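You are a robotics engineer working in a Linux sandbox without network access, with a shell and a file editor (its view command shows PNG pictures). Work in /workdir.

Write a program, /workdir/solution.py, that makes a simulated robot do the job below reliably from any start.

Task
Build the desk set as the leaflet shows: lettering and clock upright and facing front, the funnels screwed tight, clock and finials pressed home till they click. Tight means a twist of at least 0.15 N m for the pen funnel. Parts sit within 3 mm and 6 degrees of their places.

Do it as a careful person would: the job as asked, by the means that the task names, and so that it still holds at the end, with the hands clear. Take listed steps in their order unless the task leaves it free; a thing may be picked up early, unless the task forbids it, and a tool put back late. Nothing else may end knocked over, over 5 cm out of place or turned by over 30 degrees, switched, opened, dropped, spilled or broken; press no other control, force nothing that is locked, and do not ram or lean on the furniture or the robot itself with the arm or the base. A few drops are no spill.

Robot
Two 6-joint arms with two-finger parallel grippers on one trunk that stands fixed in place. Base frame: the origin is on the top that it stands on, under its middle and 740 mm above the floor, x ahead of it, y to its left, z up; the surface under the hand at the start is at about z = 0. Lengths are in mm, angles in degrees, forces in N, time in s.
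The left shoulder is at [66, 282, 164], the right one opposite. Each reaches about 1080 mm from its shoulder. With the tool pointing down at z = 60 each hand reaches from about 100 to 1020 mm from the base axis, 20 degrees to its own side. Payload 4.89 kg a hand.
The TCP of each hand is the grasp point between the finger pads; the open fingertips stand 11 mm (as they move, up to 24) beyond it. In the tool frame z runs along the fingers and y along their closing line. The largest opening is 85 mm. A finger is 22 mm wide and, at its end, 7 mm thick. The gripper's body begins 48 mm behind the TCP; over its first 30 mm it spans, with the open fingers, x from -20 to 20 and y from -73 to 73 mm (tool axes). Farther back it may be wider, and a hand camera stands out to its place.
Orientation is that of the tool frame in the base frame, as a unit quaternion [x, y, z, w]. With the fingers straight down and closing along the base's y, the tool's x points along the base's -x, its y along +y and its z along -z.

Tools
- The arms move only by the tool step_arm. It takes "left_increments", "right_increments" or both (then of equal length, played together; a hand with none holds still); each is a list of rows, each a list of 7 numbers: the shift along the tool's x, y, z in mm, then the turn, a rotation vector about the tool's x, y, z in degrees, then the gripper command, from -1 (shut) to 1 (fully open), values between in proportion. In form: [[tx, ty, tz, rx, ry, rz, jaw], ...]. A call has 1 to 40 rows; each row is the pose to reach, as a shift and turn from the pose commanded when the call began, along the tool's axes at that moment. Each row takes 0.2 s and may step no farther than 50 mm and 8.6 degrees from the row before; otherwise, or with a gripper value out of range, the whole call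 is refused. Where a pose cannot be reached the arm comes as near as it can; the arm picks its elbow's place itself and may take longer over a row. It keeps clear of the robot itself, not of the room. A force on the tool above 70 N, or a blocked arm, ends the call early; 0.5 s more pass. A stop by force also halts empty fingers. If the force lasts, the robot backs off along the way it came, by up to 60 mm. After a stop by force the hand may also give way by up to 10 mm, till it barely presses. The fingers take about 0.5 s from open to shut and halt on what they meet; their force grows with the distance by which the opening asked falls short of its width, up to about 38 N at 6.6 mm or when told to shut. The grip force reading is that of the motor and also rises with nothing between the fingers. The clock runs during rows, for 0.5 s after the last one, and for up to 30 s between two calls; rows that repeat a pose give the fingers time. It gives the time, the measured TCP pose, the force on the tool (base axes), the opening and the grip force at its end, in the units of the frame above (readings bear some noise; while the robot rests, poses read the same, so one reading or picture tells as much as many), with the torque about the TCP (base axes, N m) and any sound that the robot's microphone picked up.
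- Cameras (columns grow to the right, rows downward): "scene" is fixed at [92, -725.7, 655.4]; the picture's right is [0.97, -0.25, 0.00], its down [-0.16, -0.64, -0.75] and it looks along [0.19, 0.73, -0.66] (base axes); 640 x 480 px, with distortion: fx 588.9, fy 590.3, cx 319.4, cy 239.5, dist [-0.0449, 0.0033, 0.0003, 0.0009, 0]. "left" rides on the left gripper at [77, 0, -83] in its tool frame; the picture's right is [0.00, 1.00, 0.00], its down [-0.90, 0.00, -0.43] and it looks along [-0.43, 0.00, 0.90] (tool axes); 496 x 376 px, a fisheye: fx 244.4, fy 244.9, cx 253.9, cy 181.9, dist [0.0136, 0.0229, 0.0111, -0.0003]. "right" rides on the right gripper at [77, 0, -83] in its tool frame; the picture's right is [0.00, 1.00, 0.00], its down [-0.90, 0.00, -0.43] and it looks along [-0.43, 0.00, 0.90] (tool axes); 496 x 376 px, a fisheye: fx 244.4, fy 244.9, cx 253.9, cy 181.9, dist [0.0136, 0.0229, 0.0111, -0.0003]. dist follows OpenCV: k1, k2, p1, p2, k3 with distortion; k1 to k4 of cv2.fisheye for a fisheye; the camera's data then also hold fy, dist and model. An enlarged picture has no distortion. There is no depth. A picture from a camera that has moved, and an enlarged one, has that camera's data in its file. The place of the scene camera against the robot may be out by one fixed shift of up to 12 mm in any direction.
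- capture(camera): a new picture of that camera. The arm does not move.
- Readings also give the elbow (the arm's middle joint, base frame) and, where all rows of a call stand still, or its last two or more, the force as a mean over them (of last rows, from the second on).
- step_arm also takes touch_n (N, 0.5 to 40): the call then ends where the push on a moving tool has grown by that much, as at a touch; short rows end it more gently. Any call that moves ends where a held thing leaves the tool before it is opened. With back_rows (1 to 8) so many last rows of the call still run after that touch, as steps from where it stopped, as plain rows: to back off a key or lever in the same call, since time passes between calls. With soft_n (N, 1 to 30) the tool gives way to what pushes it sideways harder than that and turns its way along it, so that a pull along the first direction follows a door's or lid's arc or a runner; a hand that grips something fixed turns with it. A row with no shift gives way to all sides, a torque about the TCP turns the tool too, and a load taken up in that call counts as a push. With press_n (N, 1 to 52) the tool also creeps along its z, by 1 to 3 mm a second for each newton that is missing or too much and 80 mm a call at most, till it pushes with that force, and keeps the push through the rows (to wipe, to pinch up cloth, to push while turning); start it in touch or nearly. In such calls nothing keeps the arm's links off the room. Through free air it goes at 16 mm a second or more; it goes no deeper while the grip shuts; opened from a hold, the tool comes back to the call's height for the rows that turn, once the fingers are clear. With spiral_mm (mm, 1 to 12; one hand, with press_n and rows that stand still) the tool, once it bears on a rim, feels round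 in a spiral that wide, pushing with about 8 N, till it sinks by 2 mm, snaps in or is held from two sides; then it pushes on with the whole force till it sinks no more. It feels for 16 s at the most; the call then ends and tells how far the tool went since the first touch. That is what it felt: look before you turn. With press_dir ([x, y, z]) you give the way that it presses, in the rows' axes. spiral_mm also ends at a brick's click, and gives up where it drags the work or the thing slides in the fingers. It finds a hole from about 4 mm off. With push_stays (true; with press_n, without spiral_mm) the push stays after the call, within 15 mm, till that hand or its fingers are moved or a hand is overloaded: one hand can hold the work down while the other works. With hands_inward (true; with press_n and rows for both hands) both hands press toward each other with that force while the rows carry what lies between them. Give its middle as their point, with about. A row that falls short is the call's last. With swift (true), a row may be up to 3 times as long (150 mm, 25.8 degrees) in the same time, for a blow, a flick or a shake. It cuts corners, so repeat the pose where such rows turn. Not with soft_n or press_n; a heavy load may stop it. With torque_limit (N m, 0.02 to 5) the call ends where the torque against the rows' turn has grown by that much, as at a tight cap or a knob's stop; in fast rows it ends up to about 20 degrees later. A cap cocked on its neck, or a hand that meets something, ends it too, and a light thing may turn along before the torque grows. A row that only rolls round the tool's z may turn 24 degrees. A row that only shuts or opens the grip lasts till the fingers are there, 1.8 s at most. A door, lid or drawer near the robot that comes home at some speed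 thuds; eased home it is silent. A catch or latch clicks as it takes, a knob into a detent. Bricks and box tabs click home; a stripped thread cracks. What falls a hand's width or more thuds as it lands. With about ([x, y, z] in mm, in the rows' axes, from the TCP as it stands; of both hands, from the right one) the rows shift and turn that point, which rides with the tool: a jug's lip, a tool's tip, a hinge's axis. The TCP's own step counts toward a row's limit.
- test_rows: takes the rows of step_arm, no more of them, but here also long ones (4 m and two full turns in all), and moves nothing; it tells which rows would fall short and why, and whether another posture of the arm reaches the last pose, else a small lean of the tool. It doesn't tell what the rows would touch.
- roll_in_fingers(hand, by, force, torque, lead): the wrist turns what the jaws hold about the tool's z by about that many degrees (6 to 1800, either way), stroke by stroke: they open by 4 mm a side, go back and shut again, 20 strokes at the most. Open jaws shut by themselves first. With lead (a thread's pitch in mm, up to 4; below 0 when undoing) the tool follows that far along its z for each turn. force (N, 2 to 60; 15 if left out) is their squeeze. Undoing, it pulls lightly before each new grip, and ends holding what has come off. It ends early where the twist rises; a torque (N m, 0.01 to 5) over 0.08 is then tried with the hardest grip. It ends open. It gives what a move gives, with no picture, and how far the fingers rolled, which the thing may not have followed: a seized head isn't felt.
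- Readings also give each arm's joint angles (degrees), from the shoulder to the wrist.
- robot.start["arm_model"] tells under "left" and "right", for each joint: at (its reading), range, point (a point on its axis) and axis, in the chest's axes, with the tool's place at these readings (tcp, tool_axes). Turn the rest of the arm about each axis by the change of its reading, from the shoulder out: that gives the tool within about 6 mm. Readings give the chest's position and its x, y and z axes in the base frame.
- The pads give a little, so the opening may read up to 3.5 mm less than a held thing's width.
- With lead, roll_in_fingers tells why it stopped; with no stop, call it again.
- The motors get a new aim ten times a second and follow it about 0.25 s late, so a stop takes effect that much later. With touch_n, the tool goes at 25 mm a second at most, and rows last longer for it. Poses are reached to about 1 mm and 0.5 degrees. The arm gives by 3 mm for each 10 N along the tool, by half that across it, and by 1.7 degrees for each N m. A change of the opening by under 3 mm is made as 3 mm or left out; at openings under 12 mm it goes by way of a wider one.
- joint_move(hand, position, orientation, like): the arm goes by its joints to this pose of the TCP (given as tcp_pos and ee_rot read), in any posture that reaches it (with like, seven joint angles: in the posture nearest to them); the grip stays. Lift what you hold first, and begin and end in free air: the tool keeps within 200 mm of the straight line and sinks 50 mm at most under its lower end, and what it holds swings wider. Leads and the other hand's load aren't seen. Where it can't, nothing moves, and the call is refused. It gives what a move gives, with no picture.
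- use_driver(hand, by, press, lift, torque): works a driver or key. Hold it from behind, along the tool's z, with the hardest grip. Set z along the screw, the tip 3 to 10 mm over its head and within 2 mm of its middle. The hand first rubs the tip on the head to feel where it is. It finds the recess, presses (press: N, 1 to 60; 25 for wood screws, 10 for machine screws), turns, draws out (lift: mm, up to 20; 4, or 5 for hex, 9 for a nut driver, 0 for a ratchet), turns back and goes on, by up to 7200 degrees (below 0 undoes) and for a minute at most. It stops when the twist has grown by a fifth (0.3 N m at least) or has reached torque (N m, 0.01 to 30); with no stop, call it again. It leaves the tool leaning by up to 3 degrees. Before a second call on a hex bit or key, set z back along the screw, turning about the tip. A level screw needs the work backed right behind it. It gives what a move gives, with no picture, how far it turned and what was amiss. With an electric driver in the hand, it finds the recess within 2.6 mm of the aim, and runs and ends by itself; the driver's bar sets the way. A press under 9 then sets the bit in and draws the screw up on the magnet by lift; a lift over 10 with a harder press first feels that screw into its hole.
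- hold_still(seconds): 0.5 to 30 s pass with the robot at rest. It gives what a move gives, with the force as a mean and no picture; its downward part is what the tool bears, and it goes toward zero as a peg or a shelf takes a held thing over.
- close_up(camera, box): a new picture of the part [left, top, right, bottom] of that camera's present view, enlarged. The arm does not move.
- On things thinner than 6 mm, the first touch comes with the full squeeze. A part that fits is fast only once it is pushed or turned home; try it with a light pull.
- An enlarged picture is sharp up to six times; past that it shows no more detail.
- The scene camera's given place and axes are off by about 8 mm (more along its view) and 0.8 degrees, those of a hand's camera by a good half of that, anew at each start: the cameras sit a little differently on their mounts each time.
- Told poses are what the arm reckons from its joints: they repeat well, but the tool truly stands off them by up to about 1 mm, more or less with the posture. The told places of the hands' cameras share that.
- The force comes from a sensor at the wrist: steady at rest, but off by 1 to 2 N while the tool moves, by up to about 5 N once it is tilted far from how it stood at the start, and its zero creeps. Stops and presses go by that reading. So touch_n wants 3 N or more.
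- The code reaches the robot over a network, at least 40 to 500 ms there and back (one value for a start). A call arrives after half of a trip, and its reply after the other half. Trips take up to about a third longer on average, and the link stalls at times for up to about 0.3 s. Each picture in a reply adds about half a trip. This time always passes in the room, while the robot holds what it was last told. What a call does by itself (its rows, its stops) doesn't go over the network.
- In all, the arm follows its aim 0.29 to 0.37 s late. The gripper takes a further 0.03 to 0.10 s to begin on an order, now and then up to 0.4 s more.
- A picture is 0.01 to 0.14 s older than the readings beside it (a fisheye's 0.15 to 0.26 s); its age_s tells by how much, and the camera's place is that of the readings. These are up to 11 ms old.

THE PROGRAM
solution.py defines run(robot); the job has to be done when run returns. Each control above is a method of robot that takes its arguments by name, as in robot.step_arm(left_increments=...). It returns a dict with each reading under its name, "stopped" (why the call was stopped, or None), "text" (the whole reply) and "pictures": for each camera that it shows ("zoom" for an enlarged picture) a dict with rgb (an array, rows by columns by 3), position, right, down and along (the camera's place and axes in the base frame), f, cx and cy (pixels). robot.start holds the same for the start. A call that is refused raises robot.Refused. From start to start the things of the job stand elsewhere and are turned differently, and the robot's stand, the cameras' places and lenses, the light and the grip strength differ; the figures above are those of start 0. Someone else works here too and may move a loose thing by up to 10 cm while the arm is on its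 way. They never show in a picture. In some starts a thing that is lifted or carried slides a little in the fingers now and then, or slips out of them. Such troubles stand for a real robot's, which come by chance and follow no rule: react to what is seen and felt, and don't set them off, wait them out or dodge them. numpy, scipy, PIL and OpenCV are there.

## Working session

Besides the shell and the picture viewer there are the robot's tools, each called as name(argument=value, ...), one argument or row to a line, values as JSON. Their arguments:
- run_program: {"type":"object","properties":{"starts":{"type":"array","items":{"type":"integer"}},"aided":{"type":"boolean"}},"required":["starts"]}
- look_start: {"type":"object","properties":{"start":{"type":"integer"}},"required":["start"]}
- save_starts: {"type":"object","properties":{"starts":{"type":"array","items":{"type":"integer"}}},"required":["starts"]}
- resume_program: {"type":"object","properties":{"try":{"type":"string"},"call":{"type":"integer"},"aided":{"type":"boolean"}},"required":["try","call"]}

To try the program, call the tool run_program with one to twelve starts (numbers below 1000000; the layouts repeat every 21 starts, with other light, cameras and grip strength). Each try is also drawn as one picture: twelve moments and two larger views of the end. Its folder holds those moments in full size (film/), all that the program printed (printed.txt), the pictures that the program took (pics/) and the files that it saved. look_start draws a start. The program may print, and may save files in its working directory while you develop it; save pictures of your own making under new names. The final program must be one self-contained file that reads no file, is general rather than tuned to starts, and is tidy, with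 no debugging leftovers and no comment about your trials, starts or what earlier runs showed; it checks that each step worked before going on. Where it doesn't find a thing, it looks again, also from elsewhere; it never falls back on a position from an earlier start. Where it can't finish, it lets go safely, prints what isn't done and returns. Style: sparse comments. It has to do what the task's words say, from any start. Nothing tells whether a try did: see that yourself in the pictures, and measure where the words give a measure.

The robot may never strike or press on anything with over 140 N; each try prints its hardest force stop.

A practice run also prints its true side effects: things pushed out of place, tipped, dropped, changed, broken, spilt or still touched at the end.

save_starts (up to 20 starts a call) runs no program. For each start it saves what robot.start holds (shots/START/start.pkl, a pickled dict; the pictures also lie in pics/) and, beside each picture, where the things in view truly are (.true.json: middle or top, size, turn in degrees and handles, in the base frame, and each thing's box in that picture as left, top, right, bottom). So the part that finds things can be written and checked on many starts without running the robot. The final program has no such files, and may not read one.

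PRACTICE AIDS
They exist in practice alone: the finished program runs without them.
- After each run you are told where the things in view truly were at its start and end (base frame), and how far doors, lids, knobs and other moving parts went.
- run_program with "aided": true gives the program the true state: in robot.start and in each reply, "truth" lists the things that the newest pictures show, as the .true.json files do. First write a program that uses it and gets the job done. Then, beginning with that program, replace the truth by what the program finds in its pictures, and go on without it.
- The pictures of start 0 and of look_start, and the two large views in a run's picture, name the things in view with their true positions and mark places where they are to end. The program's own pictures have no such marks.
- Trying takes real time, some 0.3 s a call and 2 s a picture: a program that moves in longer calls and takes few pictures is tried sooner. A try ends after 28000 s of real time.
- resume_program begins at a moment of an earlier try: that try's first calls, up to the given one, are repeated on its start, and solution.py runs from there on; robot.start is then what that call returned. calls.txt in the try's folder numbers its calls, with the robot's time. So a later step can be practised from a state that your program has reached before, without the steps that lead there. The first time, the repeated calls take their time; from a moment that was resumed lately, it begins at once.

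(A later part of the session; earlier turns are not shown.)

```bash
cd /workdir && cat dev/p4_kinds.py dev/p4_tfind.py
```

```text
# ---------------------------------------------------------------- the things
# A part's origin is the middle of its foot, z is up and -y is its front. The clock's z points out of its dial.

class Piece:
    """A convex part of a thing, or with a face a flat patch. Higher layers are drawn later; marks tell twin poses apart."""

    def __init__(self, colour, points, layer=0, face=None, trust=1.0, against=None, mark=False):
        self.colour, self.points, self.layer, self.face = colour, np.array(points, float), layer, face
        self.middle, self.trust, self.against, self.mark = self.points.mean(0), trust, against, mark


def lathe(*profile, sides=40):
    rim = np.array([heading(a) for a in np.arange(sides) * 360 / sides])
    return np.vstack([r * rim + z * Z for r, z in profile])


def ball(radius, z):
    return lathe(*[(radius * np.cos(a), z + radius * np.sin(a)) for a in np.linspace(-1.5, 1.5, 17)], sides=28)


def cuboid(low, high):
    return np.unique(np.array(list(itertools.product(*zip(low, high))), float), axis=0)


def plate(x, y, z, half_x, half_y):
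    return cuboid((x - half_x, y - half_y, z), (x + half_x, y + half_y, z))


class Grip:
    """The tool's pose in a part's frame: the fingers close across the point, and their tips stand beyond it."""

    def __init__(self, point, width, beyond, roll, tilt=0, aside=0.0, cost=0.0):
        self.tool = frame(point) @ turn(Z, roll) @ turn(Y, tilt) @ DOWN @ shift(aside, 0, beyond - tip(width))
        self.point, self.width, self.cost = np.array(point, float), width, cost


def corner_grip(z, width, roll, tilt, cost=0.0):
    """A slanting grip whose pads reach down the part's axis to this height with a corner."""
    return Grip(z * Z, width, 0, roll, tilt, 11 * np.sign(tilt), cost)


def placed(T, grips):
    for grip in grips:
        grip.tool, grip.point = T @ grip.tool, apply(T, grip.point)
    return grips


def upended(height, grips):
    return placed(shift(z=height) @ turn(Y, 180), grips)


def slantwise(width, heights, depths, rolls=(0, 180, 10, 190, -10, 170), cost=0.0):
    """Grips that suit a part both lying and standing: the pads' corners reach so deep past its axis when it lies."""
    return [Grip(z * Z - np.sign(tilt) * depth * heading(roll), width, 0, roll, tilt, -11 * np.sign(tilt),
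                 cost + abs(z - heights[0]) / 3 + 2 * (depths[0] - depth) + abs(wrap(roll, 90)))
            for z in heights for depth in depths for roll in rolls for tilt in (35, 45, 55, -35, -45)]


def crosswise(width, heights, depths, rolls=(0, 180, 10, 190, -10, 170)):
    """Grips that carry a lying part as it lies."""
    return [Grip((0, 0, z), width, beyond, roll, side * tilt,
                 cost=abs(z - heights[0]) / 2 + 2 * (depths[0] - beyond) + abs(wrap(roll, 90)) / 2 + abs(tilt - 90) / 4)
            for z in heights for beyond in depths for roll in rolls for side in (1, -1) for tilt in (90, 70, 110, 130)]


def leaning(z, width, tilts):
    """Grips on a standing round part that has no room straight above it."""
    return [corner_grip(z, width, roll, tilt, abs(tilt) / 5) for roll in range(0, 360, 20) for tilt in tilts]


def face_down(height, width):
    """Grips on a disc that lies on its face: slanting ones turn it over, straight ones carry it as it lies."""
    return upended(height, leaning(0.9, width, (60, 53, -42)) + [Grip((0, 0, 5), width, 4, roll) for roll in range(0, 360, 30)])


def endwise(middle, length, depths):
    """Grips on both ends of a lying part."""
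    return placed(shift(z=middle) @ turn(Y, 90),
                  [corner_grip(-depth, length, roll, tilt, 15 - depth + abs(tilt) / 5)
                   for depth in depths for roll in (90, 270) for tilt in (0, 20, -20, 35, -35, 50, -50)])


class Kind:
    """What a thing looks like, the room it takes, how it may rest, and how it is held to fit it or to turn it.

    release is how much wider the fingers open to leave it in its place.
    """

    def __init__(self, name, colours, pieces, blocks=None, ups=(Z,), twins=(), grips=(), turning=(), release=9, fixture=False):
        self.name, self.colours, self.pieces, self.release, self.fixture = name, colours, pieces, release, fixture
        self.points = np.vstack([p.points for p in pieces])
        self.low, self.high = self.points.min(0), self.points.max(0)
        self.middle, self.radius = (self.low + self.high) / 2, np.linalg.norm(self.high - self.low) / 2
        self.blocks = blocks or [block(self.low, self.high)]
        self.round = len(self.blocks[0][1]) == 2
        self.rests = [self.resting(unit(np.array(up, float))) for up in ups]
        self.twins = [frame(self.middle) @ R @ frame(-self.middle) for R in (np.eye(4), *twins)]
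        self.grips, self.turning = list(grips), list(turning)
        grid = [np.linspace(a + 2, b - 2, int((b - a) / 14) + 2) for a, b in zip(self.low, self.high)]
        self.beads = np.array([(*p, 2.0) for p in itertools.product(*grid)])

    def resting(self, up):
        """The pose on the level z = 0 with this direction of the part upward and its middle over the origin."""
        R = turn(unit(np.cross(up, Z)) if abs(up[2]) < 0.999 else Y, angle_between(up, Z))
        return moved(R, np.r_[-apply(R, self.middle)[:2], -apply(R, self.points)[:, 2].min()])


class Thing:
    def __init__(self, kind, T, sunk=-50.0, seat=None):
        self.kind, self.T, self.sunk, self.seat = kind, T, sunk, seat
        self.holder, self.settled, self.oriented, self.fitted, self.laid = None, False, False, False, []

    @property
    def pieces(self):
        return [piece for piece in self.kind.pieces if self.oriented or not piece.mark]

    @property
    def middle(self):
        return apply(self.T, self.kind.middle)

    @property
    def pivot(self):
        """The point about which the part may lean: between the pads, or in the hole that it stands in."""
        if self.holder:
            return self.holder.held.point
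        depth = self.sunk - self.T[2, 3]
        return Z * depth / 2 if depth > 0 else self.kind.middle

    def pose_in(self, view):
        return view.tool @ self.holder.held.pose if self.holder is view.hand else self.T

    def middle_in(self, view):
        return apply(self.pose_in(view), self.kind.middle)

    def blocks(self):
        return [(self.T @ T, half) for T, half in self.kind.blocks]


def socket(x, y, half_x, half_y):
    return [Piece(GOLD, plate(x, y, TOP, half_x + 1.15, half_y + 1.15), 1, Z),
            Piece(PLAIN, plate(x, y, TOP, half_x, half_y), 2, Z, against=GOLD)]


def slab(half_x, half_y, top):
    return [Piece(SLATE, cuboid((-half_x, -half_y, 0), (half_x, half_y, top)), trust=0.5),
            Piece(SLATE, plate(0, 0, top, half_x, half_y), 1, Z)]


TOP, STUD_TOP = 22.0, 39.0
CASE_AT, PILLARS_AT, STUDS_AT = (0, 26), [(-46, -34), (46, -34)], [(-88, 18), (88, 18)]
RACK_TOP, BOARD_TOP = 36.0, 12.0
ANY_ROLL, SQUARE = range(0, 360, 15), range(0, 360, 90)
HALF_TURNS = [turn(axis, 180) for axis in (X, Y, Z)]

FRAMES = socket(*CASE_AT, 29.4, 12.4) + socket(*PILLARS_AT[0], 8.17, 8.17) + socket(*PILLARS_AT[1], 8.17, 8.17)
SOCKETS = Kind('sockets', [GOLD], FRAMES)
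BASE = Kind('base', [GREEN],
            [Piece(GREEN, cuboid((-120, -58, 0), (120, 58, TOP)), trust=0.3), *FRAMES,
             *[Piece(PLAIN, lathe((3, TOP), (3, 37.8), (1.8, STUD_TOP)) + (*at, 0), 3, against=GREEN) for at in STUDS_AT]],
            [block((-120, -58, 0), (120, 58, TOP)), *[rod(3, TOP, STUD_TOP, *at) for at in STUDS_AT]], fixture=True)
SOCKET_WIDTH = 41
SOCKET_GRIPS = [Grip((*CASE_AT, TOP), SOCKET_WIDTH, 7, roll) for roll in (90, 270)]
RACK = Kind('rack', [SLATE], slab(55, 100, RACK_TOP), fixture=True)
BOARD = Kind('board', [SLATE], slab(55, 100, BOARD_TOP),
             [block((-55, -100, 0), (55, 100, BOARD_TOP)),
              *[rod(2.5, 0, top, x, y) for x in (-28, 28) for y, top in ((-70, 17), (0, 20), (70, 22))]], fixture=True)
NEXT_DOOR = Kind("neighbour's work", [SLATE], slab(105, 50, 37),
                 [block((-120, -58, 0), (120, 70, 38)), block((-110, -38, 0), (110, 70, 120)), block((-130, 55, 0), (200, 600, 170)),
                  block((-25, -45, 0), (310, 600, 12), shift(150) @ turn(Y, -60)), block((230, -45, 0), (400, 600, 200))],
                 fixture=True)
LEAFLET = Kind('leaflet', [GREEN],
               [Piece(GREEN, apply(shift(y=-96.5) @ turn(X, 60), cuboid((58.5, 15.3, 0), (196.7, 81.9, 0))))],
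               [block((-213, 0, -12), (213, 310, 3), shift(y=-96.5) @ turn(X, 60)),
                block((-213, -35, 0), (213, 100, 105)), block((-213, 20, 0), (213, 100, 205))], fixture=True)

RECESS = shift(0, -11, 60) @ turn(X, 90)
CASE = Kind('clock case', [WOOD],
            [Piece(WOOD, cuboid((-28, -11, 0), (28, 11, 88))),
             Piece(WOOD, apply(RECESS, lathe((19.6, 0))), 1, -Y, mark=True)],
            ups=(-Y, Z, X), twins=HALF_TURNS,
            grips=[Grip((0, 0, 66), 56, 6, roll) for roll in (90, 270)],
            turning=slantwise(56, (56,), (9.8,), (90, 270)) + upended(88, slantwise(56, (56,), (9.8,), (90, 270)))
            + crosswise(56, (44, 28, 60), (7,), (90, 270)) + slantwise(22, (56,), (21,), (0, 180)))
CLOCK = Kind('clock', [GOLD, PALE, DARK],
             [Piece(DARK, lathe((17.5, 0), (18.5, 1), (18.5, 7.5)), trust=0.3),
              Piece(GOLD, lathe((22.5, 7.5), (22.5, 14.8), (21, 17))),
              Piece(PALE, lathe((19, 17)), 1, Z, against=GOLD),
              Piece(RED, [(0, 9.9, 17), (-3, 17.1, 17), (3, 17.1, 17)], 2, Z, trust=2, mark=True)],
             [rod(22.5, 0, 17)], ups=(Z, -Z), release=21,
             grips=[corner_grip(8.8, 45, 90 + roll, tilt, abs(tilt - 50) / 5 + abs(roll) / 4)
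                    for roll in (0, 22, -22, 45, -45, 58, -58) for tilt in (35, 42, 50, 57, 63)],
             turning=[Grip((0, 0, 12), 45, 8, roll) for roll in ANY_ROLL] + leaning(2, 45, (20, -20, 35)) + face_down(17, 45))
CLOCK_IN_CASE = shift(0, -3.5, 60) @ turn(X, 90)
CASED_CLOCK = Kind('cased clock', [WOOD, PALE],
                   [CASE.pieces[0], *[Piece(p.colour, apply(CLOCK_IN_CASE, p.points), p.layer, -Y if p.layer else None, against=p.against)
                                      for p in CLOCK.pieces[1:]]],
                   CASE.blocks + [(CLOCK_IN_CASE @ T, half) for T, half in CLOCK.blocks], ups=(-Y, Z, X), grips=CASE.grips,
                   turning=[grip for grip in CASE.turning if grip.width > 45])
PILLAR = Kind('pillar', [GOLD],
              [Piece(GOLD, cuboid((-6.9, -6.9, 0), (6.9, 6.9, 52))),
               Piece(GOLD, plate(0, 0, 52, 6.9, 6.9), 1, Z, mark=True),
               Piece(GOLD, plate(4.95, 0, 52, 1.95, 1.38), 2, Z, mark=True),
               Piece(GOLD, cuboid((6.9, -1.38, 17), (6.9, 1.38, 52)), 2, X, trust=0.5, mark=True),
               Piece(GOLD, lathe((2.8, 52), (2.8, 56.2), (1.55, 58)), 3)],
              [block((-7, -7, 0), (7, 7, 52)), rod(2.8, 52, 58)],
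              ups=(Z, X), twins=[turn(Z, a) for a in (90, 180, 270)],
              grips=[Grip((0, 0, 42), 14, 10, roll, cost=2 * (roll % 180 > 0)) for roll in SQUARE],
              turning=slantwise(14, (36,), (6,), SQUARE) + crosswise(14, (27, 14, 40), (5,), SQUARE))
SIGN = Kind('sign', [DARK],
            [Piece(PLAIN, cuboid((-42.5, -1, 0), (42.5, 1, 34))),
             Piece(DARK, cuboid((-42.5, -1, 0), (42.5, -1, 34)), 1, -Y),
             Piece(PLAIN, plate(0, 0, 34, 42.5, 1), 2, Z)],
            ups=(-Y,), twins=[turn(Z, 180)],
            grips=[Grip((0, 0, 29), 2, 6, roll) for roll in (0, 180)], release=4)
FINIAL = Kind('finial', [GOLD],
              [Piece(GOLD, lathe((8, 0), (8, 8.85), (3.6, 11.3))), Piece(GOLD, ball(7.45, 17.4))],
              [rod(8, 0, 25)], ups=(Z, (1, 0, -0.05)),
              grips=[Grip((0, 0, 6), 16, 4, roll) for roll in ANY_ROLL],
              turning=slantwise(16, (16.5, 19), (6.6, 5)) + crosswise(16, (11, 3, 20), (5.5, 2.5))
              + endwise(12.4, 25, (6, 3)) + leaning(1, 16, (20, -20, 35)))
ROSETTE = Kind('rosette', [GOLD],
               [Piece(GOLD, lathe((16, 0), (16, 6), (10, 8), (3.5, 9))), Piece(GOLD, lathe((3.46, 9)), 1, Z, trust=0.5)],
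               [rod(16, 0, 9)], ups=(Z, (0.67, 0, 0.74)),
               grips=[Grip((0, 0, 4), 32, 3, roll) for roll in ANY_ROLL],
               turning=leaning(0.7, 32, (15, -15, 30, -30, 42, -42)) + face_down(9, 32))
FUNNEL = Kind('funnel', [DARK, GOLD],
              [Piece(DARK, lathe((9.1, 0), (11.6, 55.2))), Piece(GOLD, lathe((12.25, 55.2), (12.25, 60))),
               Piece(DARK, lathe((10.55, 60)), 1, Z, against=GOLD)],
              [rod(12, 0, 60)], ups=(Z, (1, 0, 0.045), (1, 0, 0.3), (1, 0, -0.2)),
              grips=[Grip((0, 0, 50), 24, 12, roll) for roll in ANY_ROLL],
              turning=slantwise(22, (44, 54, 32), (9, 5.5)) + crosswise(22, (36, 48, 22, 12), (7, 3.5))
              + endwise(30, 60, (7.5, 3)) + leaning(37, 24, (20, -20, 35)))
PEN = Kind('pen', [RED],
           [Piece(GOLD, lathe((0.6, 0), (4.4, 14))), Piece(RED, lathe((4.4, 14), (5.2, 30), (5.2, 68))),
            Piece(GOLD, lathe((5.7, 68), (5.7, 72.5))), Piece(RED, lathe((5.2, 72.5), (2.7, 148), (1.2, 150)))],
           [rod(5.7, 0, 150)], ups=((1, 0, 0.0),),
           grips=[Grip((0, 0, 112), 8, 12, roll) for roll in ANY_ROLL] + slantwise(10, (96,), (4.2,), (0, 180), 20),
           turning=crosswise(11, (70, 45, 95), (4,)))


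# ---------------------------------------------------------------- finding things

CELL, MARGIN = 4.0, 50
PLAN = np.stack(np.meshgrid(np.arange(-56, 700, CELL), np.arange(-720, 720, CELL), [0.0], indexing='ij'), -1)[:, :, 0]
LEVEL = (8, 8, 1, 0.3, 0.3, 6)
WIDE = (14, 10, 7, 5, 3, 2, 1.5)


def from_above(views, layer, z):
    """The mean over all views of one of their layers, laid out on the plan at height z."""
    total, seen = np.zeros((2,) + PLAN.shape[:2], np.float32)
    for view in views:
        uv = np.float32(view.project(PLAN + z * Z))
        weight = cv2.remap(np.float32(view.fingers == 0), uv, None, cv2.INTER_NEAREST)
        total += weight * cv2.remap(np.float32(layer(view)), uv, None, cv2.INTER_LINEAR)
        seen += weight
    return total / np.maximum(seen, 1)


def oblongs(plan, half_x, half_y, count):
    """The places and turns at which the plan holds an oblong of this size, best first."""
    steps = np.arange(-36, 37) * CELL
    around = np.stack(np.meshgrid(steps, steps, [0.0], indexing='ij'), -1)[:, :, 0]
    scores = []
    for yaw in range(0, 180, 5):
        out = (np.abs(apply(turn(Z, -yaw), around)[..., :2]) - (half_x, half_y)).max(-1)
        inside, border = out < 0, (out > 2) & (out < 16)
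        scores.append(cv2.filter2D(plan, -1, np.float32(inside / inside.sum() - border / border.sum()), borderType=cv2.BORDER_CONSTANT))
    yaws, best, found = 5 * np.argmax(scores, 0), np.max(scores, 0) / 255, []
    for _ in range(count):
        at = np.unravel_index(best.argmax(), best.shape)
        found.append((float(best[at]), upright(PLAN[at], yaws[at])))
        best[(np.abs(apply(inv(found[-1][1]), PLAN)[..., :2]) < (half_x + 45, half_y + 45)).all(-1)] = -1
    return found


def best_views(views, point, count):
    def worth(view):
        return view.scale(point) * unit(view.camera[:3, 3] - point)[2] * (0.2 + view.shows(point, 60))

    return sorted([v for v in views if v.shows(point, 8)], key=worth)[-count:]


def agreement(thing, views, scenes=None):
    """The mean cover in the views that show the thing, without the worst third."""
    scores = [cover(v, thing, thing.T, scenes and scenes[v]) for v in best_views(views, thing.middle, 6)]
    scores = sorted(s for s in scores if s is not None)
    return float(np.mean(scores[len(scores) // 3:])) * (1 if len(scores) > 1 or len(views) < 2 else 0.75) if scores else 0.0


def laid_on(thing, views, spread=LEVEL, reaches=WIDE, others=()):
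    """Fits the thing to survey views; returns the share of its edges that were found."""
    chosen = best_views(views, thing.middle, 4)
    if not chosen:
        return 0.0
    thing.T, share = fit(thing, chosen, spread, others, reaches, loose=1.0)
    if thing.kind.fixture:
        thing.T = upright(thing.T[:3, 3] * [1, 1, 0], yaw_of(thing.T))
    return share


def find_base(views, known):
    """The base's pose; a base that is known already is not taken to have been turned round."""
    score, T = oblongs(from_above(views, lambda v: v.mask(GREEN), 18), 120, 58, 1)[0]
    if score < (0.15 if known else 0.3):
        return None
    ways = [Thing(BASE, T @ turn(Z, a)) for a in (0, 180)]
    if known:
        ways = [max(ways, key=lambda way: way.T[:3, 0] @ known.T[:3, 0]), Thing(BASE, known.T)]
    shares = [laid_on(base, views) for base in ways]
    marks = [fit(Thing(SOCKETS, b.T), best_views(views, b.middle, 4), LEVEL, reaches=(6, 4, 3, 2, 1), loose=3)[1] for b in ways]
    return ways[int(np.argmax(np.add(marks, shares)))].T


def find_leaflet(views, base):
    plan = from_above(views, lambda v: v.mask(GREEN), 42)
    plan[(np.abs(apply(inv(base.T), PLAN)[..., :2]) < (150, 90)).all(-1)] = 0
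    best = 0.35, None
    for _, T in oblongs(plan, 69, 17, 3):
        T = T @ turn(Z, 180 * (T[:3, 1] @ T[:3, 3] < 0))
        leaflet = Thing(LEAFLET, T @ frame(-LEAFLET.middle * [1, 1, 0]))
        best = max(best, (laid_on(leaflet, views) * min(1, 2 * agreement(leaflet, views)), leaflet), key=lambda b: b[0])
    return best[1]


def rack_load(rack, views):
    """The parts that stand in the rack's holes, each with its score."""
    homes = [(PILLAR, (x, -75, 22)) for x in (-28, 28)] + [(PEN, (x, 75, 6)) for x in (-28, 28)]
    load = [Thing(kind, rack.T @ frame(at), RACK_TOP, rack) for kind, at in homes]
    for thing in load:
        lean = 3 if thing.kind is PEN else 0.3
        laid_on(thing, views, (5, 5, 0.3, lean, lean, 0.3), WIDE[1:])
    return [(agreement(thing, views), thing) for thing in load]


def find_stands(views, known):
    """The rack with its load, the board and the neighbours' racks: all are slate blocks of much the same size."""
    def as_before(kind, T):
        return sum(t.T[:3, 0] @ T[:3, 0] for t in known if t.kind is kind and np.linalg.norm((t.T - T)[:3, 3]) < 115)

    racks, boards, found = [], [], []
    for score, T in oblongs(from_above(views, lambda v: v.mask(SLATE), 24), 55, 100, 6):
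        if score > 0.27 and np.linalg.norm(T[:3, 3]) > 90:
            rack, board = Thing(RACK, T), Thing(BOARD, T)
            laid_on(rack, views)
            boards.append((laid_on(board, views) * score + abs(as_before(BOARD, T)) / 2, T, board))
            for way in (Thing(RACK, rack.T @ turn(Z, a)) for a in (0, 180)):
                load = rack_load(way, views)
                parts = [Thing(SIGN, way.T @ shift(z=24), RACK_TOP, way)] + [thing for seen, thing in load if seen > 0.3]
                racks.append((np.mean([seen for seen, _ in load]) + as_before(RACK, way.T) / 2, T, way, *parts))
    for options in racks, boards:
        worth, T, *things = max(options, key=lambda option: option[0], default=(0, None))
        if worth > 0.3:
            found += things
            boards[:] = [option for option in boards if option[1] is not T]
    return found + [Thing(NEXT_DOOR, shift(*T[:2, 3]) @ np.diag([1, np.sign(T[1, 3]), 1, 1])) for _, T, _ in boards]


def support(things, point):
    """The height of what lies under a point, and the fixture that it belongs to."""
    for thing in things:
        if thing.kind in (BASE, RACK, BOARD):
            T, half = thing.blocks()[0]
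            if np.all(np.abs(apply(inv(T), point)[:2]) < half[:2] + 2):
                return 2 * half[2], thing
    return 0.0, None


def guesses_at(kind, view, uv, things):
    """Ways in which a thing of this kind may rest so that its middle shows at this pixel."""
    for level in (0.0, BOARD_TOP, TOP, RACK_TOP):
        for rest in kind.rests:
            middle = view.on_level(uv, level + apply(rest, kind.middle)[2])
            if any(support(things, middle + reach * heading(a))[0] == level for reach, a in ((0, 0), *zip([18] * 4, (0, 90, 180, 270)))):
                spun = kind.round and abs(rest[2, 2]) > 0.99
                for yaw in (0,) if spun else range(0, 180 if kind is CASE else 360, 20 if kind.radius < 30 else 12):
                    yield upright(np.r_[middle[:2], level], yaw) @ rest


def centred(view, like, thing, T, scene):
    """Slides the pose level to where it covers its colour best; returns the cover and the pose."""
    found = stencil(view, thing, T, scene)
    if found is None:
        return 0.0, T
    middle = apply(T, thing.kind.middle)
    reach = int(min(min(thing.kind.radius, 20) * 0.6 * view.scale(middle), MARGIN))
    window = tuple(slice(side.start + MARGIN - reach, side.stop + MARGIN + reach) for side in found[0])
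    _, score, _, best = cv2.minMaxLoc(cv2.matchTemplate(like[window], found[1], cv2.TM_CCORR))
    return score, moved(T, view.on_level(view.project(middle) + best - reach, middle[2]) - middle)


def barred(things, point):
    """Whether no part of the set can be at this point."""
    blocks = [b for t in things if t.kind in (LEAFLET, NEXT_DOOR) for b in t.blocks()] + TRUNK
    inside = np.all((point > PLAN[0, 0] - 10)[:2] & (point < PLAN[-1, -1])[:2])
    behind = any(abs(x) < 235 and y > -98 for x, y, _ in (apply(inv(t.T), point) for t in things if t.kind is LEAFLET))
    return behind or not inside or block_gap(blocks, np.r_[point, 0.0][None]) < 2


def candidates(kind, views, things):
    """Things of this kind that the views may show besides the known ones, each with its score."""
    sockets = [Thing(SOCKETS, t.T) for t in things if t.kind is BASE]
    scenes = {view: backdrop(view, None, things + sockets) for view in views}
    likes = {view: view.mask(kind.colours[0]) * (scenes[view][1] == 0) for view in views}
    size = np.prod(np.sort(kind.high - kind.low)[1:])
    patches = []
    for view in views:
        like = cv2.morphologyEx(np.uint8(likes[view] > 110), cv2.MORPH_CLOSE, np.ones((3, 3)))
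        _, _, stats, centres = cv2.connectedComponentsWithStats(like)
        for (*_, area), uv in zip(stats[1:], centres[1:]):
            point, steep = view.on_level(uv, 15), -view.rays(uv)[2]
            if steep > 0.5 and 0.08 < area / view.scale(point) ** 2 / size < 3 and not barred(things, point):
                patches.append((steep * view.scale(point) * (0.3 + view.shows(point, 30)), view, uv))
    found, probe = [], Thing(kind, np.eye(4))
    for _, view, uv in sorted(patches, key=lambda p: -p[0]):
        if sum(np.linalg.norm(view.project(t.middle) - uv) < 0.4 * kind.radius * view.scale(t.middle) for _, t in found) > 2:
            continue
        like = np.pad(np.float32(likes[view]), MARGIN)
        tried = sorted((centred(view, like, probe, T, scenes[view]) for T in guesses_at(kind, view, uv, things)), key=lambda g: -g[0])
        scored = [(agreement(t, views, scenes), t) for t in (Thing(kind, T) for score, T in tried[:8] if score > 0.3)]
        for score, thing in sorted(scored, key=lambda s: -s[0])[:2]:
            if score > 0.2:
                flat = np.abs(thing.T[2, :3]).max() > 0.9999
                share = laid_on(thing, views, (4, 4, 1, 1, 1, 10) if flat else (4, 4, 3, 8, 8, 10), (4, 3, 2, 1.5, 1), things)
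                found.append((agreement(thing, views, scenes) * (0.5 + 0.5 * share), thing))
    return found


def doubts(thing, mirages):
    """How often a closer look has not found such a thing there."""
    return sum(old.kind is thing.kind and np.linalg.norm(old.middle - thing.middle) < 15 for old in mirages)


def find_parts(wanted, views, things, mirages):
    """Finds as many of the wanted kinds (a list, with repeats) as the views show; finds that proved false rank last."""
    wanted, found = list(wanted), []
    scored = [c for kind in dict.fromkeys(wanted) for c in candidates(kind, views, things)]
    for score, thing in sorted(scored, key=lambda c: doubts(c[1], mirages) - c[0]):
        taken = block_gap([b for t in found for b in t.blocks()], np.r_[thing.middle, 0.0][None]) < 3
        if score > 0.3 + 0.15 * doubts(thing, mirages) and thing.kind in wanted and not taken and not barred(things, thing.middle):
            thing.seat = support(things, thing.middle)[1]
            wanted.remove(thing.kind)
            found.append(thing)
    return found


def settle(thing, things):
    """Sets a pose that is nearly a plain rest exactly so; of a lying round thing it turns the x axis upward."""
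    kind, middle = thing.kind, thing.middle
    R = thing.T[:3, :3]
    if kind.round and abs(R[2, 2]) < 0.95:
        y = unit(np.cross(R[:, 2], Z))
        R = np.c_[np.cross(y, R[:, 2]), y, R[:, 2]]
    thing.T = frame(middle - R @ kind.middle, R)
    level = support(things, middle)[0]
    for rest, twin in itertools.product(kind.rests[:3 if kind is CASE else 2], kind.twins):
        up = R @ (rest @ twin)[2, :3]
        height = level + apply(rest, kind.middle)[2]
        if angle_between(up, Z) < 5 and abs(middle[2] - height) < 2.5:
            R = turn(unit(np.cross(up, Z)), angle_between(up, Z))[:3, :3] @ R
            thing.T = frame(np.r_[middle[:2], height] - R @ kind.middle, R)
            return True
    return False


def orient_board(things):
    """The board's short pegs are at the finials' end."""
    for board in [t for t in things if t.kind is BOARD]:
        ends = [apply(inv(board.T), t.middle)[1] * (1 if t.kind is FUNNEL else -1) for t in things
                if t.kind in (FINIAL, FUNNEL) and support(things, t.middle)[1] is board]
        board.T = board.T @ turn(Z, 180 * (sum(ends) < 0))
```

```bash
cd /workdir && grep -n -E "pen|Trying|examined" runs/045_start15/log.txt | sed -n 1,70p | cut -c1-220; ./py dev/show.py 045_start15 | tr '\n' ' ' | cut -c1-3000
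```

```text
3:  97 found [('base', 159, 33, 20), ('rack', 261, 238, 18), ('sign', 261, 238, 41), ('pillar', 188, 266, 51), ('pillar', 188, 210, 51), ('pen', 343, 262, 81), ('pen', 339, 209, 81), ('board', 269, -178, 6), ("neighbour'
4: 134   examined clock left [1.0] [-0.07  0.2   0.72]
7: 144   examined rosette right [0.99] [ 0.5  -1.2   0.85]
10: 156   examined pen left [np.float64(0.9)] [ 0.31 -0.32 -0.1 ]
15: 186 toppled pen [364. 386.   6.]
16: 191   examined pen left [np.float64(0.8)] [0.23 0.22 0.19]
21: 225 toppled pen [390. 127.   6.]
22: 243 found [('base', 160, 33, 20), ('rack', 262, 238, 18), ('sign', 262, 238, 41), ('pillar', 188, 266, 51), ('pillar', 187, 210, 51), ('board', 269, -178, 6), ("neighbour's work", 272, -428, 18), ('leaflet', 476, -2,
24: 287   examined clock case left [0.99] [-0.18 -0.34 -0.28]
35: 327   examined clock case left [1.0] [-0.58  1.21 -0.65]
51: 375   examined clock left [1.0] [-0.45 -0.42  0.66]
78: 492   examined pillar right [np.float64(0.8)] [-0.81 -1.14  0.3 ]
94: 532   examined pillar right [np.float64(0.91)] [-0.93 -0.52  0.13]
110: 566   examined sign right [np.float64(0.89)] [-0.9  -1.21 -0.06]
161: 666   examined finial left [0.99] [1.08 0.21 1.36]
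180: 702   examined finial left [0.99] [0.83 0.31 0.49]
199: 741   examined rosette left [1.0] [ 0.28 -0.35  0.75]
214: 792   examined rosette right [1.0] [ 1.09 -0.89  1.07]
229: 837   examined funnel right [0.95] [ 0.04 -0.84  0.43]
250: 977   examined funnel right [0.73, 0.72, 0.73, 0.72] [ 2.24  2.18 -0.18]
260:1019   examined funnel right [0.86] [ 0.36 -0.24  0.07]
285:1181 ckpt 494 pen
286:1201   examined pen right [0.23] [0.81 0.86 1.78]
287:1201 Trying again: the pen is not where it was.
308:1252 found [('base', 158, 32, 19), ('rack', 260, 238, 18), ('board', 268, -178, 6), ("neighbour's work", 268, -428, 18), ('leaflet', 476, -2, 42), ('pen', 379, 179, 5)] missing ['pen']
309:1289 found [('base', 158, 32, 19), ('rack', 262, 237, 18), ('board', 268, -178, 6), ("neighbour's work", 268, -444, 18), ('leaflet', 476, -2, 42), ('pen', 375, 394, 6), ('pen', 395, 188, 6)] missing []
310:1289 ckpt 574 pen
311:1307   examined pen right [0.38] [-1.02 -1.21  0.34]
312:1307 Trying again: the pen is not where it was.
331:1352 found [('base', 158, 32, 19), ('rack', 262, 238, 18), ('board', 268, -178, 6), ("neighbour's work", 272, -436, 18), ('leaflet', 476, -2, 42), ('pen', 379, 179, 5)] missing ['pen']
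332:1388 found [('base', 158, 32, 20), ('rack', 262, 238, 18), ('board', 268, -178, 6), ("neighbour's work", 268, -444, 18), ('leaflet', 476, -2, 42), ('pen', 395, 188, 6)] missing ['pen']
333:1388 ckpt 650 pen
334:1412   examined pen left [0.73, 0.29] [-6.6 -3.7 -2.7]
336:1412 Trying again: there is no way to take the pen.
355:1463 found [('base', 158, 32, 19), ('rack', 262, 237, 18), ('board', 268, -178, 6), ("neighbour's work", 272, -436, 18), ('leaflet', 476, -2, 42), ('pen', 379, 179, 5)] missing ['pen']
356:1500 found [('base', 158, 32, 20), ('rack', 262, 237, 18), ('board', 269, -178, 6), ("neighbour's work", 268, -444, 18), ('leaflet', 476, -2, 42), ('pen', 393, 187, 6)] missing ['pen']
357:1500 ckpt 728 pen
358:1523   examined pen left [0.75, 0.29] [-5.67 -3.36 -1.92]
360:1523 Trying again: there is no way to take the pen.
379:1575 found [('base', 158, 32, 19), ('rack', 260, 238, 18), ('board', 268, -178, 6), ("neighbour's work", 272, -428, 18), ('leaflet', 475, -2, 42), ('pen', 379, 180, 5)] missing ['pen']
380:1613 found [('base', 158, 32, 20), ('rack', 262, 237, 18), ('board', 269, -178, 6), ("neighbour's work", 268, -444, 18), ('leaflet', 476, -2, 42), ('pen', 368, 174, 6)] missing ['pen']
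381:1613 ckpt 806 pen
382:1633   examined pen right [0.38] [-0.37 -0.66  0.07]
383:1633 Trying again: the pen is not where it was.
402:1676 found [('base', 158, 32, 19), ('rack', 262, 238, 18), ('board', 268, -178, 6), ("neighbour's work", 272, -428, 18), ('leaflet', 476, -2, 42), ('pen', 393, 187, 6)] missing ['pen']
403:1716 found [('base', 158, 32, 20), ('rack', 262, 237, 18), ('board', 269, -178, 6), ("neighbour's work", 268, -444, 18), ('leaflet', 476, -2, 42), ('pen', 395, 188, 6)] missing ['pen']
404:1716 ckpt 883 pen
405:1735   examined pen right [0.31] [-1.67 -0.86  1.39]
406:1735 Trying again: the pen is not where it was.
427:1783 found [('base', 158, 32, 19), ('rack', 260, 238, 18), ('board', 269, -177, 6), ("neighbour's work", 268, -428, 18), ('leaflet', 476, -2, 42), ('pen', 379, 179, 5)] missing ['pen']
428:1820 found [('base', 158, 32, 19), ('rack', 262, 237, 18), ('board', 269, -177, 6), ("neighbour's work", 268, -444, 18), ('leaflet', 476, -2, 42)] missing ['pen', 'pen']
429:1820 ckpt 961 pen
431:1840   verify pen [-0.12  0.01  0.13 -0.08 -0.19  0.03] share 0.06 cover -0.01
433:1845   verify pen [-0.05  0.06 -0.22 -0.37 -0.34  0.02] share 0.05 cover 0.0
435:1854   verify pen [ 0.04  0.17  0.17 -1.34  0.33  0.01] share 0.05 cover 0.0
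436:1854 Trying again: no pen is to be seen.
455:1894 found [('base', 159, 32, 19), ('rack', 260, 238, 18), ('board', 268, -178, 6), ("neighbour's work", 272, -428, 18), ('leaflet', 476, -2, 42), ('pen', 379, 179, 5)] missing ['pen']
456:1931 found [('base', 158, 32, 20), ('rack', 262, 237, 18), ('board', 269, -178, 6), ("neighbour's work", 268, -444, 18), ('leaflet', 476, -1, 42)] missing ['pen', 'pen']
457:1931 ckpt 1041 pen
459:1952   verify pen [-0.13 -0.02 -0.05  0.12 -0.18  0.06] share 0.04 cover -0.01
461:1957   verify pen [-0.09  0.14 -0.27 -0.91 -0.63  0.01] share 0.05 cover 0.0
463:1966   verify pen [ 0.03  0.12  0.17 -1.09  0.25  0.01] share 0.05 cover 0.0
464:1966 Trying again: no pen is to be seen.
485:2008 found [('base', 159, 32, 19), ('rack', 262, 238, 18), ('board', 268, -178, 6), ("neighbour's work", 268, -428, 18), ('leaflet', 476, -2, 42), ('pen', 379, 180, 5)] missing ['pen']
486:2044 found [('base', 158, 32, 20), ('rack', 262, 237, 18), ('board', 269, -178, 6), ("neighbour's work", 268, -444, 18), ('leaflet', 476, -2, 42)] missing ['pen', 'pen']
487:2044 ckpt 1123 pen
489:2063   verify pen [ 0.01 -0.03 -0.18  0.31  0.22  0.04] share 0.04 cover -0.01
491:2068   verify pen [-0.07  0.07 -0.33 -0.71 -0.62  0.  ] share 0.05 cover 0.0
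493:2077   verify pen [ 0.04  0.12  0.04 -1.22  0.44  0.01] share 0.05 cover 0.0
494:2077 Trying again: no pen is to be seen.
 ['000 survey', '001 survey', '002 survey', '003 survey', '004 survey', '005 survey', '006 survey', '007 survey', '008 survey', '009 survey', '010 survey', '011 survey', '012 survey', '013 survey', '014 survey', '015 survey', '016 survey', '017 survey', '018 clock', '019 clock', '020 rosette', '021 rosette', '022 pen', '023 pen', '024 pen pre', '025 pen', '026 pen', '027 pen pre', '028 survey', '029 survey', '030 survey', '031 survey', '032 survey', '033 survey', '034 survey', '035 survey', '036 survey', '037 survey', '038 survey', '039 survey', '040 survey', '041 survey', '042 survey', '043 survey', '044 survey', '045 survey', '046 clock case', '047 clock case', '048 clock case pre', '049 clock case lay', '050 clock case', '051 clock case', '052 clock case pre', '053 clock case seat', '054 clock case near', '055 clock case done', '056 clock', '057 clock', '058 clock pre', '059 clock seat', '060 clock near', '061 clock done', '062 cased clock done', '063 pillar', '064 pillar', '065 pillar pre', '066 pillar seat', '067 pillar near', '068 pillar done', '069 pillar', '070 pillar', '071 pillar pre', '072 pillar seat', '073 pillar near', '074 pillar done', '075 sign', '076 sign', '077 sign pre', '078 sign seat', '079 sign near', '080 sign corner', '081 sign corner', '082 sign corner', '083 sign corner', '084 sign corner', '085 sign corner', '086 sign done', '087 finial', '088 finial', '089 finial pre', '090 finial seat', '091 finial near', '092 finial done', '093 finial', '094 finial', '095 finial pre', '096 finial seat', '097 finial near', '098 finial done', '099 rosette', '100 rosette', '101 rosette pre', '102 rosette seat', '103 rosette near', '104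 rosette done', '105 rosette', '106 rosette', '107 rosette pre', '108 rosette seat', '109 rosette near', '110 rosette done', '111 funnel', '112 funnel', '113 funnel pre', '114 funnel seat', '115 funnel near', '116 funnel done', '117 funnel', '118 funnel', '119 funnel pre', '120 funnel lay', '121 funnel', '122 funnel', '123 funnel pre', '124 funnel seat', '125 funnel near', '126 funnel done', '127 funnel done', '128 pen', '129 pen', '130 survey', '131 survey', '132 survey', '133 survey', '134 survey', '135 survey', '136 survey', '137 survey', '138 survey', '139 survey', '140 survey', '141 survey', '142 survey', '143 survey', '144 survey', '145 survey', '146 survey', '147 survey', '148 cased clock done', '149 pillar done', '150 pillar done', '151 pillar done', '152 pillar done', '153 sign done', '154 sign done', '155 finial done', '156 finial done', '157 rosette done', '158 rosette done', '159 rosette done', '160 funnel done', '161 funnel done', '162 survey', '163 survey', '164 survey', '165 survey', '166 survey', '167 survey', '168 survey', '169 survey', '170 survey', '171 survey', '172 survey', '173 survey', '174 survey', '175 survey', '176 survey', '177 survey', '178 survey', '179 survey', '180 survey', '181 survey', '182 survey', '183 survey', '184 survey', '185 survey', '186 pen', '187 pen', '188 surve
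```

```bash
cd /workdir && cat dev/p4_sight.py
```

```text
# ---------------------------------------------------------------- fitting outlines

HIDDEN, OWN = 255, 16


def sketch(view, camera, T, pieces, sunk):
    """The pieces' outlines in a view, in drawing order, as (piece, corners in the room, corners in the picture)."""
    eye, drawn = apply(inv(T), camera[:3, 3]), []
    for piece in sorted(pieces, key=lambda p: (p.layer, -np.linalg.norm(p.middle - eye))):
        if piece.face is not None and unit(eye - piece.middle) @ piece.face < 0.04:
            continue
        points = apply(T, piece.points)
        if points[:, 2].max() > sunk:
            points[:, 2] = np.maximum(points[:, 2], sunk)
            uv = np.clip(view.project(points, camera), -6000, 6000)
            hull = cv2.convexHull(np.float32(uv), returnPoints=False)[:, 0]
            drawn.append((piece, points[hull], uv[hull]))
    return drawn


def paint(canvas, uv, value, origin=0):
    cv2.fillConvexPoly(canvas, np.int32(np.round((uv - origin) * 8)), int(value), cv2.LINE_8, 3)


def backdrop(view, thing, others):
    """The colours of other things behind this one, and where something stands before it."""
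    behind = np.zeros(view.rgb.shape[:2], np.uint8)
    before = view.fingers.copy()
    eye = view.camera[:3, 3]
    depth = np.linalg.norm(thing.middle - eye) if thing and not thing.kind.fixture else np.inf
    for other in others:
        if other is not thing and not other.kind.fixture and view.shows(other.middle_in(view), -300):
            nearer = np.linalg.norm(other.middle_in(view) - eye) < depth
            for piece, _, uv in sketch(view, view.camera, other.pose_in(view), other.pieces, other.sunk):
                paint(*((before, uv, 1) if nearer else (behind, uv, piece.colour)))
    return behind, cv2.dilate(before, np.ones((5, 5), np.uint8))


def outline(view, camera, T, thing, scene):
    """Points on each piece's visible edges: in the room, in the picture, their normals, and if the colour ends there."""
    drawn = sketch(view, camera, T, thing.pieces, thing.sunk)
    canvas, colours = scene[0].copy(), np.arange(256)
    for k, (piece, _, uv) in enumerate(drawn):
        paint(canvas, uv, OWN + k)
        colours[OWN + k] = piece.colour
    canvas[scene[1] > 0] = HIDDEN
    canvas = np.pad(canvas[4:-4, 4:-4], 4, constant_values=HIDDEN)
    found = []
    for k, (piece, points, uv) in enumerate(drawn):
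        sides = np.roll(uv, -1, 0) - uv
        ends = np.r_[0, np.cumsum(np.linalg.norm(sides, axis=1))]
        if ends[-1] < 12:
            continue
        count = int(np.clip(ends[-1] / 6, 16, 240))
        along = (np.arange(count) + 0.5) * ends[-1] / count
        side = np.searchsorted(ends, along) - 1
        share = ((along - ends[side]) / np.diff(ends)[side])[:, None]
        P = points[side] + share * (np.roll(points, -1, 0) - points)[side]
        at, normal = view.project(P, camera), unit(sides[side][:, ::-1] * [1, -1])
        normal *= np.sign(dot(normal, at - uv.mean(0)))
        inner, outer = (canvas[tuple(np.clip(np.round(at + s * normal).astype(int), 0, len(canvas) - 1).T[::-1])]
                        for s in (-1.4, 1.8))
        border = colours[outer] != piece.colour
        keep = (inner == OWN + k) & (outer < OWN + k) & (P[:, 2] > thing.sunk + 0.3)
        keep &= border | (piece.colour == PLAIN) | (piece.face is not None)
        if keep.any():
            found.append((piece, P[keep], at[keep], normal[keep], border[keep]))
    return found


def find_edges(view, piece, at, normal, border, reach):
    """For each point, the way in pixels to the edge along its normal, and how surely it is that edge."""
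    half = int(np.ceil(reach)) + 4
    steps = np.arange(-half, half + 1.0)
    u, v = np.float32(at.T[:, :, None] + normal.T[:, :, None] * steps)
    colour = cv2.remap(view.balanced, u, v, cv2.INTER_LINEAR, borderMode=cv2.BORDER_REPLICATE)
    slope = np.linalg.norm(colour[:, 4:-2] - colour[:, 2:-4], axis=2)
    sure = ramp(slope, 0.015, 0.06)
    if piece.colour != PLAIN or piece.against:
        like = cv2.remap(view.mask(piece.against or piece.colour), u, v, cv2.INTER_LINEAR, borderMode=cv2.BORDER_REPLICATE)
        like = like / (-255 if piece.against else 255)
        drop = np.maximum(like[:, :-6] - like[:, 6:], like[:, 1:-5] - like[:, 5:-1])
        sure = sure * np.where(border[:, None] | bool(piece.against), np.clip(2 * drop + 0.1, 0.02, 1), 1)
    score = np.sqrt(slope) * sure * np.exp(-0.7 * (steps[3:-3] / max(reach, 2)) ** 2)
    rows, best = np.arange(len(at)), np.clip(score.argmax(1), 1, score.shape[1] - 2)
    for _ in range(2):
        best = np.clip(best + np.argmax([slope[rows, best + d] for d in (-1, 0, 1)], 0) - 1, 1, score.shape[1] - 2)
    a, b, c = (slope[rows, best + d] for d in (-1, 0, 1))
    return steps[3 + best] + np.clip(0.5 * (c - a) / np.maximum(2 * b - a - c, 1e-6), -1, 1), sure[rows, best]


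def fit(thing, views, spread, others=(), reaches=(5, 3, 1.5, 0.8, 0.6), axes=np.eye(3), loose=0.25):
    """The pose that lays the thing's edges on those in the views, and the share of edges that were found.

    spread tells how far the pose may be from the thing's present one (three shifts and three turns about the axes).
    loose is how far each view but the last may be off. In each view the outline may also be a little fat or lean.
    """
    T, centre = thing.T.copy(), thing.pivot
    scenes = [backdrop(v, thing, others) for v in views]
    both = np.kron(np.eye(2), axes)
    give = np.array([[loose, loose, 0.12]] * (len(views) - 1) + [[0.05, 0.05, 0.12]])
    prior = np.diag(np.r_[np.zeros(6), give.ravel() ** -2.0])
    prior[:6, :6] = both @ np.diag(np.array(spread, float) ** -2) @ both.T
    slips, shares = np.zeros((len(views), 3)), []
    for reach in reaches:
        middle = apply(T, centre)
        H, shares = prior.copy(), []
        g = -prior @ np.r_[middle - apply(thing.T, centre), rotvec(T @ inv(thing.T)), slips.ravel()]
        for k, view in enumerate(views):
            across = np.linalg.svd(unit(middle - view.camera[:3, 3])[None])[2][1:]
            camera, scale = moved(view.camera, -slips[k, :2] @ across), view.scale(middle)
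            rows = []
            for piece, P, at, normal, border in outline(view, camera, T, thing, scenes[k]):
                way, sure = find_edges(view, piece, at, normal, border, max(reach * scale, 2))
                m = np.c_[normal, -dot(normal, at - view.centre) / view.f] @ camera[:3, :3].T
                fat = np.full(len(P), 1.0 if piece.face is None else 0.0)
                error = way * apply(inv(camera), P)[:, 2] / view.f - fat * slips[k, 2]
                rows.append(np.c_[m, np.radians(np.cross(P - middle, m)), m @ across.T, fat, error, sure, 0 * fat + piece.trust])
            if not rows:
                continue
            rows = np.vstack(rows)
            J, (error, sure, trust) = rows[:, :9], rows[:, 9:].T
            noise = 0.07 + 0.35 / scale
            weight = trust * sure / (1 + (error / max(0.45 * reach, 2 * noise)) ** 2) * min(1, 25 / len(rows)) / noise ** 2
            own = np.r_[0:6, 6 + 3 * k:9 + 3 * k]
            H[np.ix_(own, own)] += J.T @ (J * weight[:, None])
            g[own] += J.T @ (weight * error)
            shares.append(np.average((sure > 0.35) * (np.abs(error) < 0.2 + 1.3 / scale), weights=trust) * min(1, len(rows) / 12))
        step = np.linalg.solve(H, g)
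        T = frame(middle + step[:3]) @ turn(step[3:6], 1) @ frame(-middle) @ T
        slips += step[6:].reshape(-1, 3)
    return T, float(np.mean(sorted(shares)[len(shares) // 3:])) if shares else 0.0


def stencil(view, thing, T, scene=None):
    """Weights that pick out the thing's main colour at this pose: their corner, the weights, and the colours drawn."""
    drawn = sketch(view, view.camera, T, thing.pieces, thing.sunk)
    corners = np.vstack([uv for _, _, uv in drawn])
    rim = int(np.clip(2.0 * view.scale(T[:3, 3]), 2, 8))
    low = np.clip(corners.min(0) - rim - 2, 0, len(view.rgb)).astype(int)
    high = np.clip(corners.max(0) + rim + 3, 0, len(view.rgb)).astype(int)
    if np.prod(high - low) < 0.6 * np.prod(np.ptp(corners, axis=0)) + 20:
        return None
    window = np.s_[low[1]:high[1], low[0]:high[0]]
    canvas = np.zeros(high[::-1] - low[::-1], np.uint8) if scene is None else scene[0][window].copy()
    for piece, _, uv in drawn:
        paint(canvas, uv, OWN + piece.colour, low)
    key = thing.kind.colours[0]
    whole = np.count_nonzero(canvas == OWN + key)
    if scene is not None:
        canvas[scene[1][window] > 0] = HIDDEN
    inside = canvas == OWN + key
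    if np.count_nonzero(inside) < max(0.4 * whole, 8):
        return None
    border = cv2.dilate(np.uint8(inside), np.ones((2 * rim + 1,) * 2, np.uint8)).astype(bool)
    border &= (canvas % OWN != key) & (canvas != HIDDEN) & (canvas != OWN + PLAIN)
    return window, np.float32(inside / inside.sum() - border / max(border.sum(), 1)) / 255, canvas


def cover(view, thing, T, scene=None):
    """How well the thing's colours at this pose fill their places in the view and end there; None if it is out of sight."""
    found = stencil(view, thing, T, scene)
    if found is None:
        return None
    window, weights, canvas = found
    key, *others = thing.kind.colours
    score = float(np.sum(view.mask(key)[window] * weights))
    second = max(others, key=lambda colour: np.sum(canvas == OWN + colour), default=None)
    if second and np.any(canvas == OWN + second):
        score *= 0.3 + 0.7 * ramp(view.mask(second)[window][canvas == OWN + second].mean(), 30, 170)
    return score


def sampled(layer, view, T, points):
    """A layer of the view at rows of points on a part."""
    return cv2.remap(layer, np.float32(view.project(apply(T, points))), None, cv2.INTER_LINEAR)


def mark_seen(kind, T, view):
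    """How much the view speaks for (above zero) or against the part's mark being where this pose puts it."""
    light = np.log(0.1 + view.balanced[..., 1])
    if kind is PILLAR:
        inside, outside = sampled(light, view, T, [[(r, side * y, 52) for r in np.linspace(3.8, 6.2, 6) for side in (1, -1)]
                                                   for y in (0.85, 1.95)])
        return 3 * abs(np.mean(outside - inside))
    facing = ramp(-unit(apply(inv(T), view.camera[:3, 3]) - kind.middle)[1], 0.15, 0.35)
    if kind is CASE:
        spokes = [[r * heading(a) for r in np.linspace(16, 23, 15)] for a in ANY_ROLL]
        seen = np.median(np.ptp(sampled(light, view, T @ RECESS, spokes), axis=1)) / 0.22
    else:
        letters = [[(x, -1, z) for x in np.linspace(-30, 30, 90)] for z in np.linspace(14, 22, 8)]
        seen = sampled(view.mask(GOLD), view, T, letters).mean() / 20
    return 1.5 * facing * min(seen - 1, 1)


def sign_end(pose):
    """The upper and the lower corner at the end of a held sign that lies under the camera."""
    return np.array([(42.5, 0, 34), (42.5, 0, 0)]) * (np.sign(pose[0, 0]), 1, 1)


def corner_rays(view, pose):
    """The rays, in the tool's frame, to the two corners of that end. The base or a pillar must lie behind it."""
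    upper, lower = sign_end(pose)
    path = view.project(apply(view.tool @ pose, [upper * (0.47, 1, 1), upper, lower, lower - 70 * Z]))
    rows = np.arange(min(path[0, 1], len(view.rgb) - 1), max(path[:, 1].min(), 0), -0.5)
    uv = np.c_[np.interp(-rows, -path[:, 1], path[:, 0]), rows]
    colour = cv2.remap(view.balanced, np.float32(uv + np.outer((-1, 0, 1), (1, 0))[:, None]), None, cv2.INTER_LINEAR)
    r, g, b = np.log(colour.mean(0) + 0.05).T
    step = np.linalg.norm(gaussian_filter1d([0.5 * g, 3 * (g - r), 5 * (g - b)], 4, order=1), axis=0)
    end, length = np.argmax((g - r > 0.27) | (g - b > 0.55)), max(2 * (path[1, 1] - path[2, 1]), 30)
    span = np.arange(max(end - int(1.9 * length), 0), max(end - int(0.2 * length) - 12, 1))
    return view.rays(uv[[span[np.argmax(step[span])], end]]) @ view.tool[:3, :3]


def calibrate(hand, base, views):
    """Finds where the hand's camera truly sits from its views of the base's sockets; returns the base's pose."""
    def found(view, x, y):
        marks = Thing(SOCKETS, base.T @ shift(x, y))
        marks.T = fit(marks, [view], (9, 9, 7, 0.3, 0.3, 2), reaches=(10, 8, 5, 3, 1.5))[0]
        return fit(marks, [view], (5, 5, 5, 2, 2, 2), reaches=(1.5, 1, 0.6, 0.6))

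    corners, seen = np.vstack([p.points for p in FRAMES[::2]]), []
    for view in views:
        T, share = max((found(view, *at) for at in itertools.product((0, -9, 9), repeat=2)), key=lambda f: f[1])
        if share > 0.6:
            seen.append((view, view.project(apply(T, corners))))
    if len(seen) < 4:
        raise Trouble(f'the {hand.name} camera does not see the sockets well enough')
    spread = np.r_[50, 50, 0.7, 0.15, 0.15, 10, 4, 4, 7, 0.5, 0.5, 0.5, np.tile([0.15, 0.15, 0.15, 0.06, 0.06, 0.06], len(seen))]
    level = upright(base.T[:3, 3] * [1, 1, 0], yaw_of(base.T))

    def errors(x):
        points, lens = apply(level @ twist(x[:6]), corners), LENS @ twist(x[6:12])
        return np.concatenate([x / spread] + [(v.project(points, v.tool @ twist(off) @ lens) - uv).ravel() / 0.12
                                              for (v, uv), off in zip(seen, x[12:].reshape(-1, 6))])

    x = least_squares(errors, np.zeros(len(spread)), max_nfev=12).x
    hand.lens = LENS @ twist(x[6:12])
    return level @ twist(x[:6])
```

```bash
cd /workdir && ./py dev/show.py 045_start15 128,129,186,187 && grep -E "pen" runs/045_start15/result.txt 2>/dev/null | head; ls runs/045_start15 | head -20; sed -n 334,336p runs/045_start15/log.txt
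```

```text
calls.txt
film
film.png
log.txt
pics
printed.txt
solution.py
x.pkl
1412   examined pen left [0.73, 0.29] [-6.6 -3.7 -2.7]
1412   at [387.43 184.04   2.91] axis [ 0.85  0.47 -0.24] yaw 29.6 share 0.75 False
1412 Trying again: there is no way to take the pen.
```

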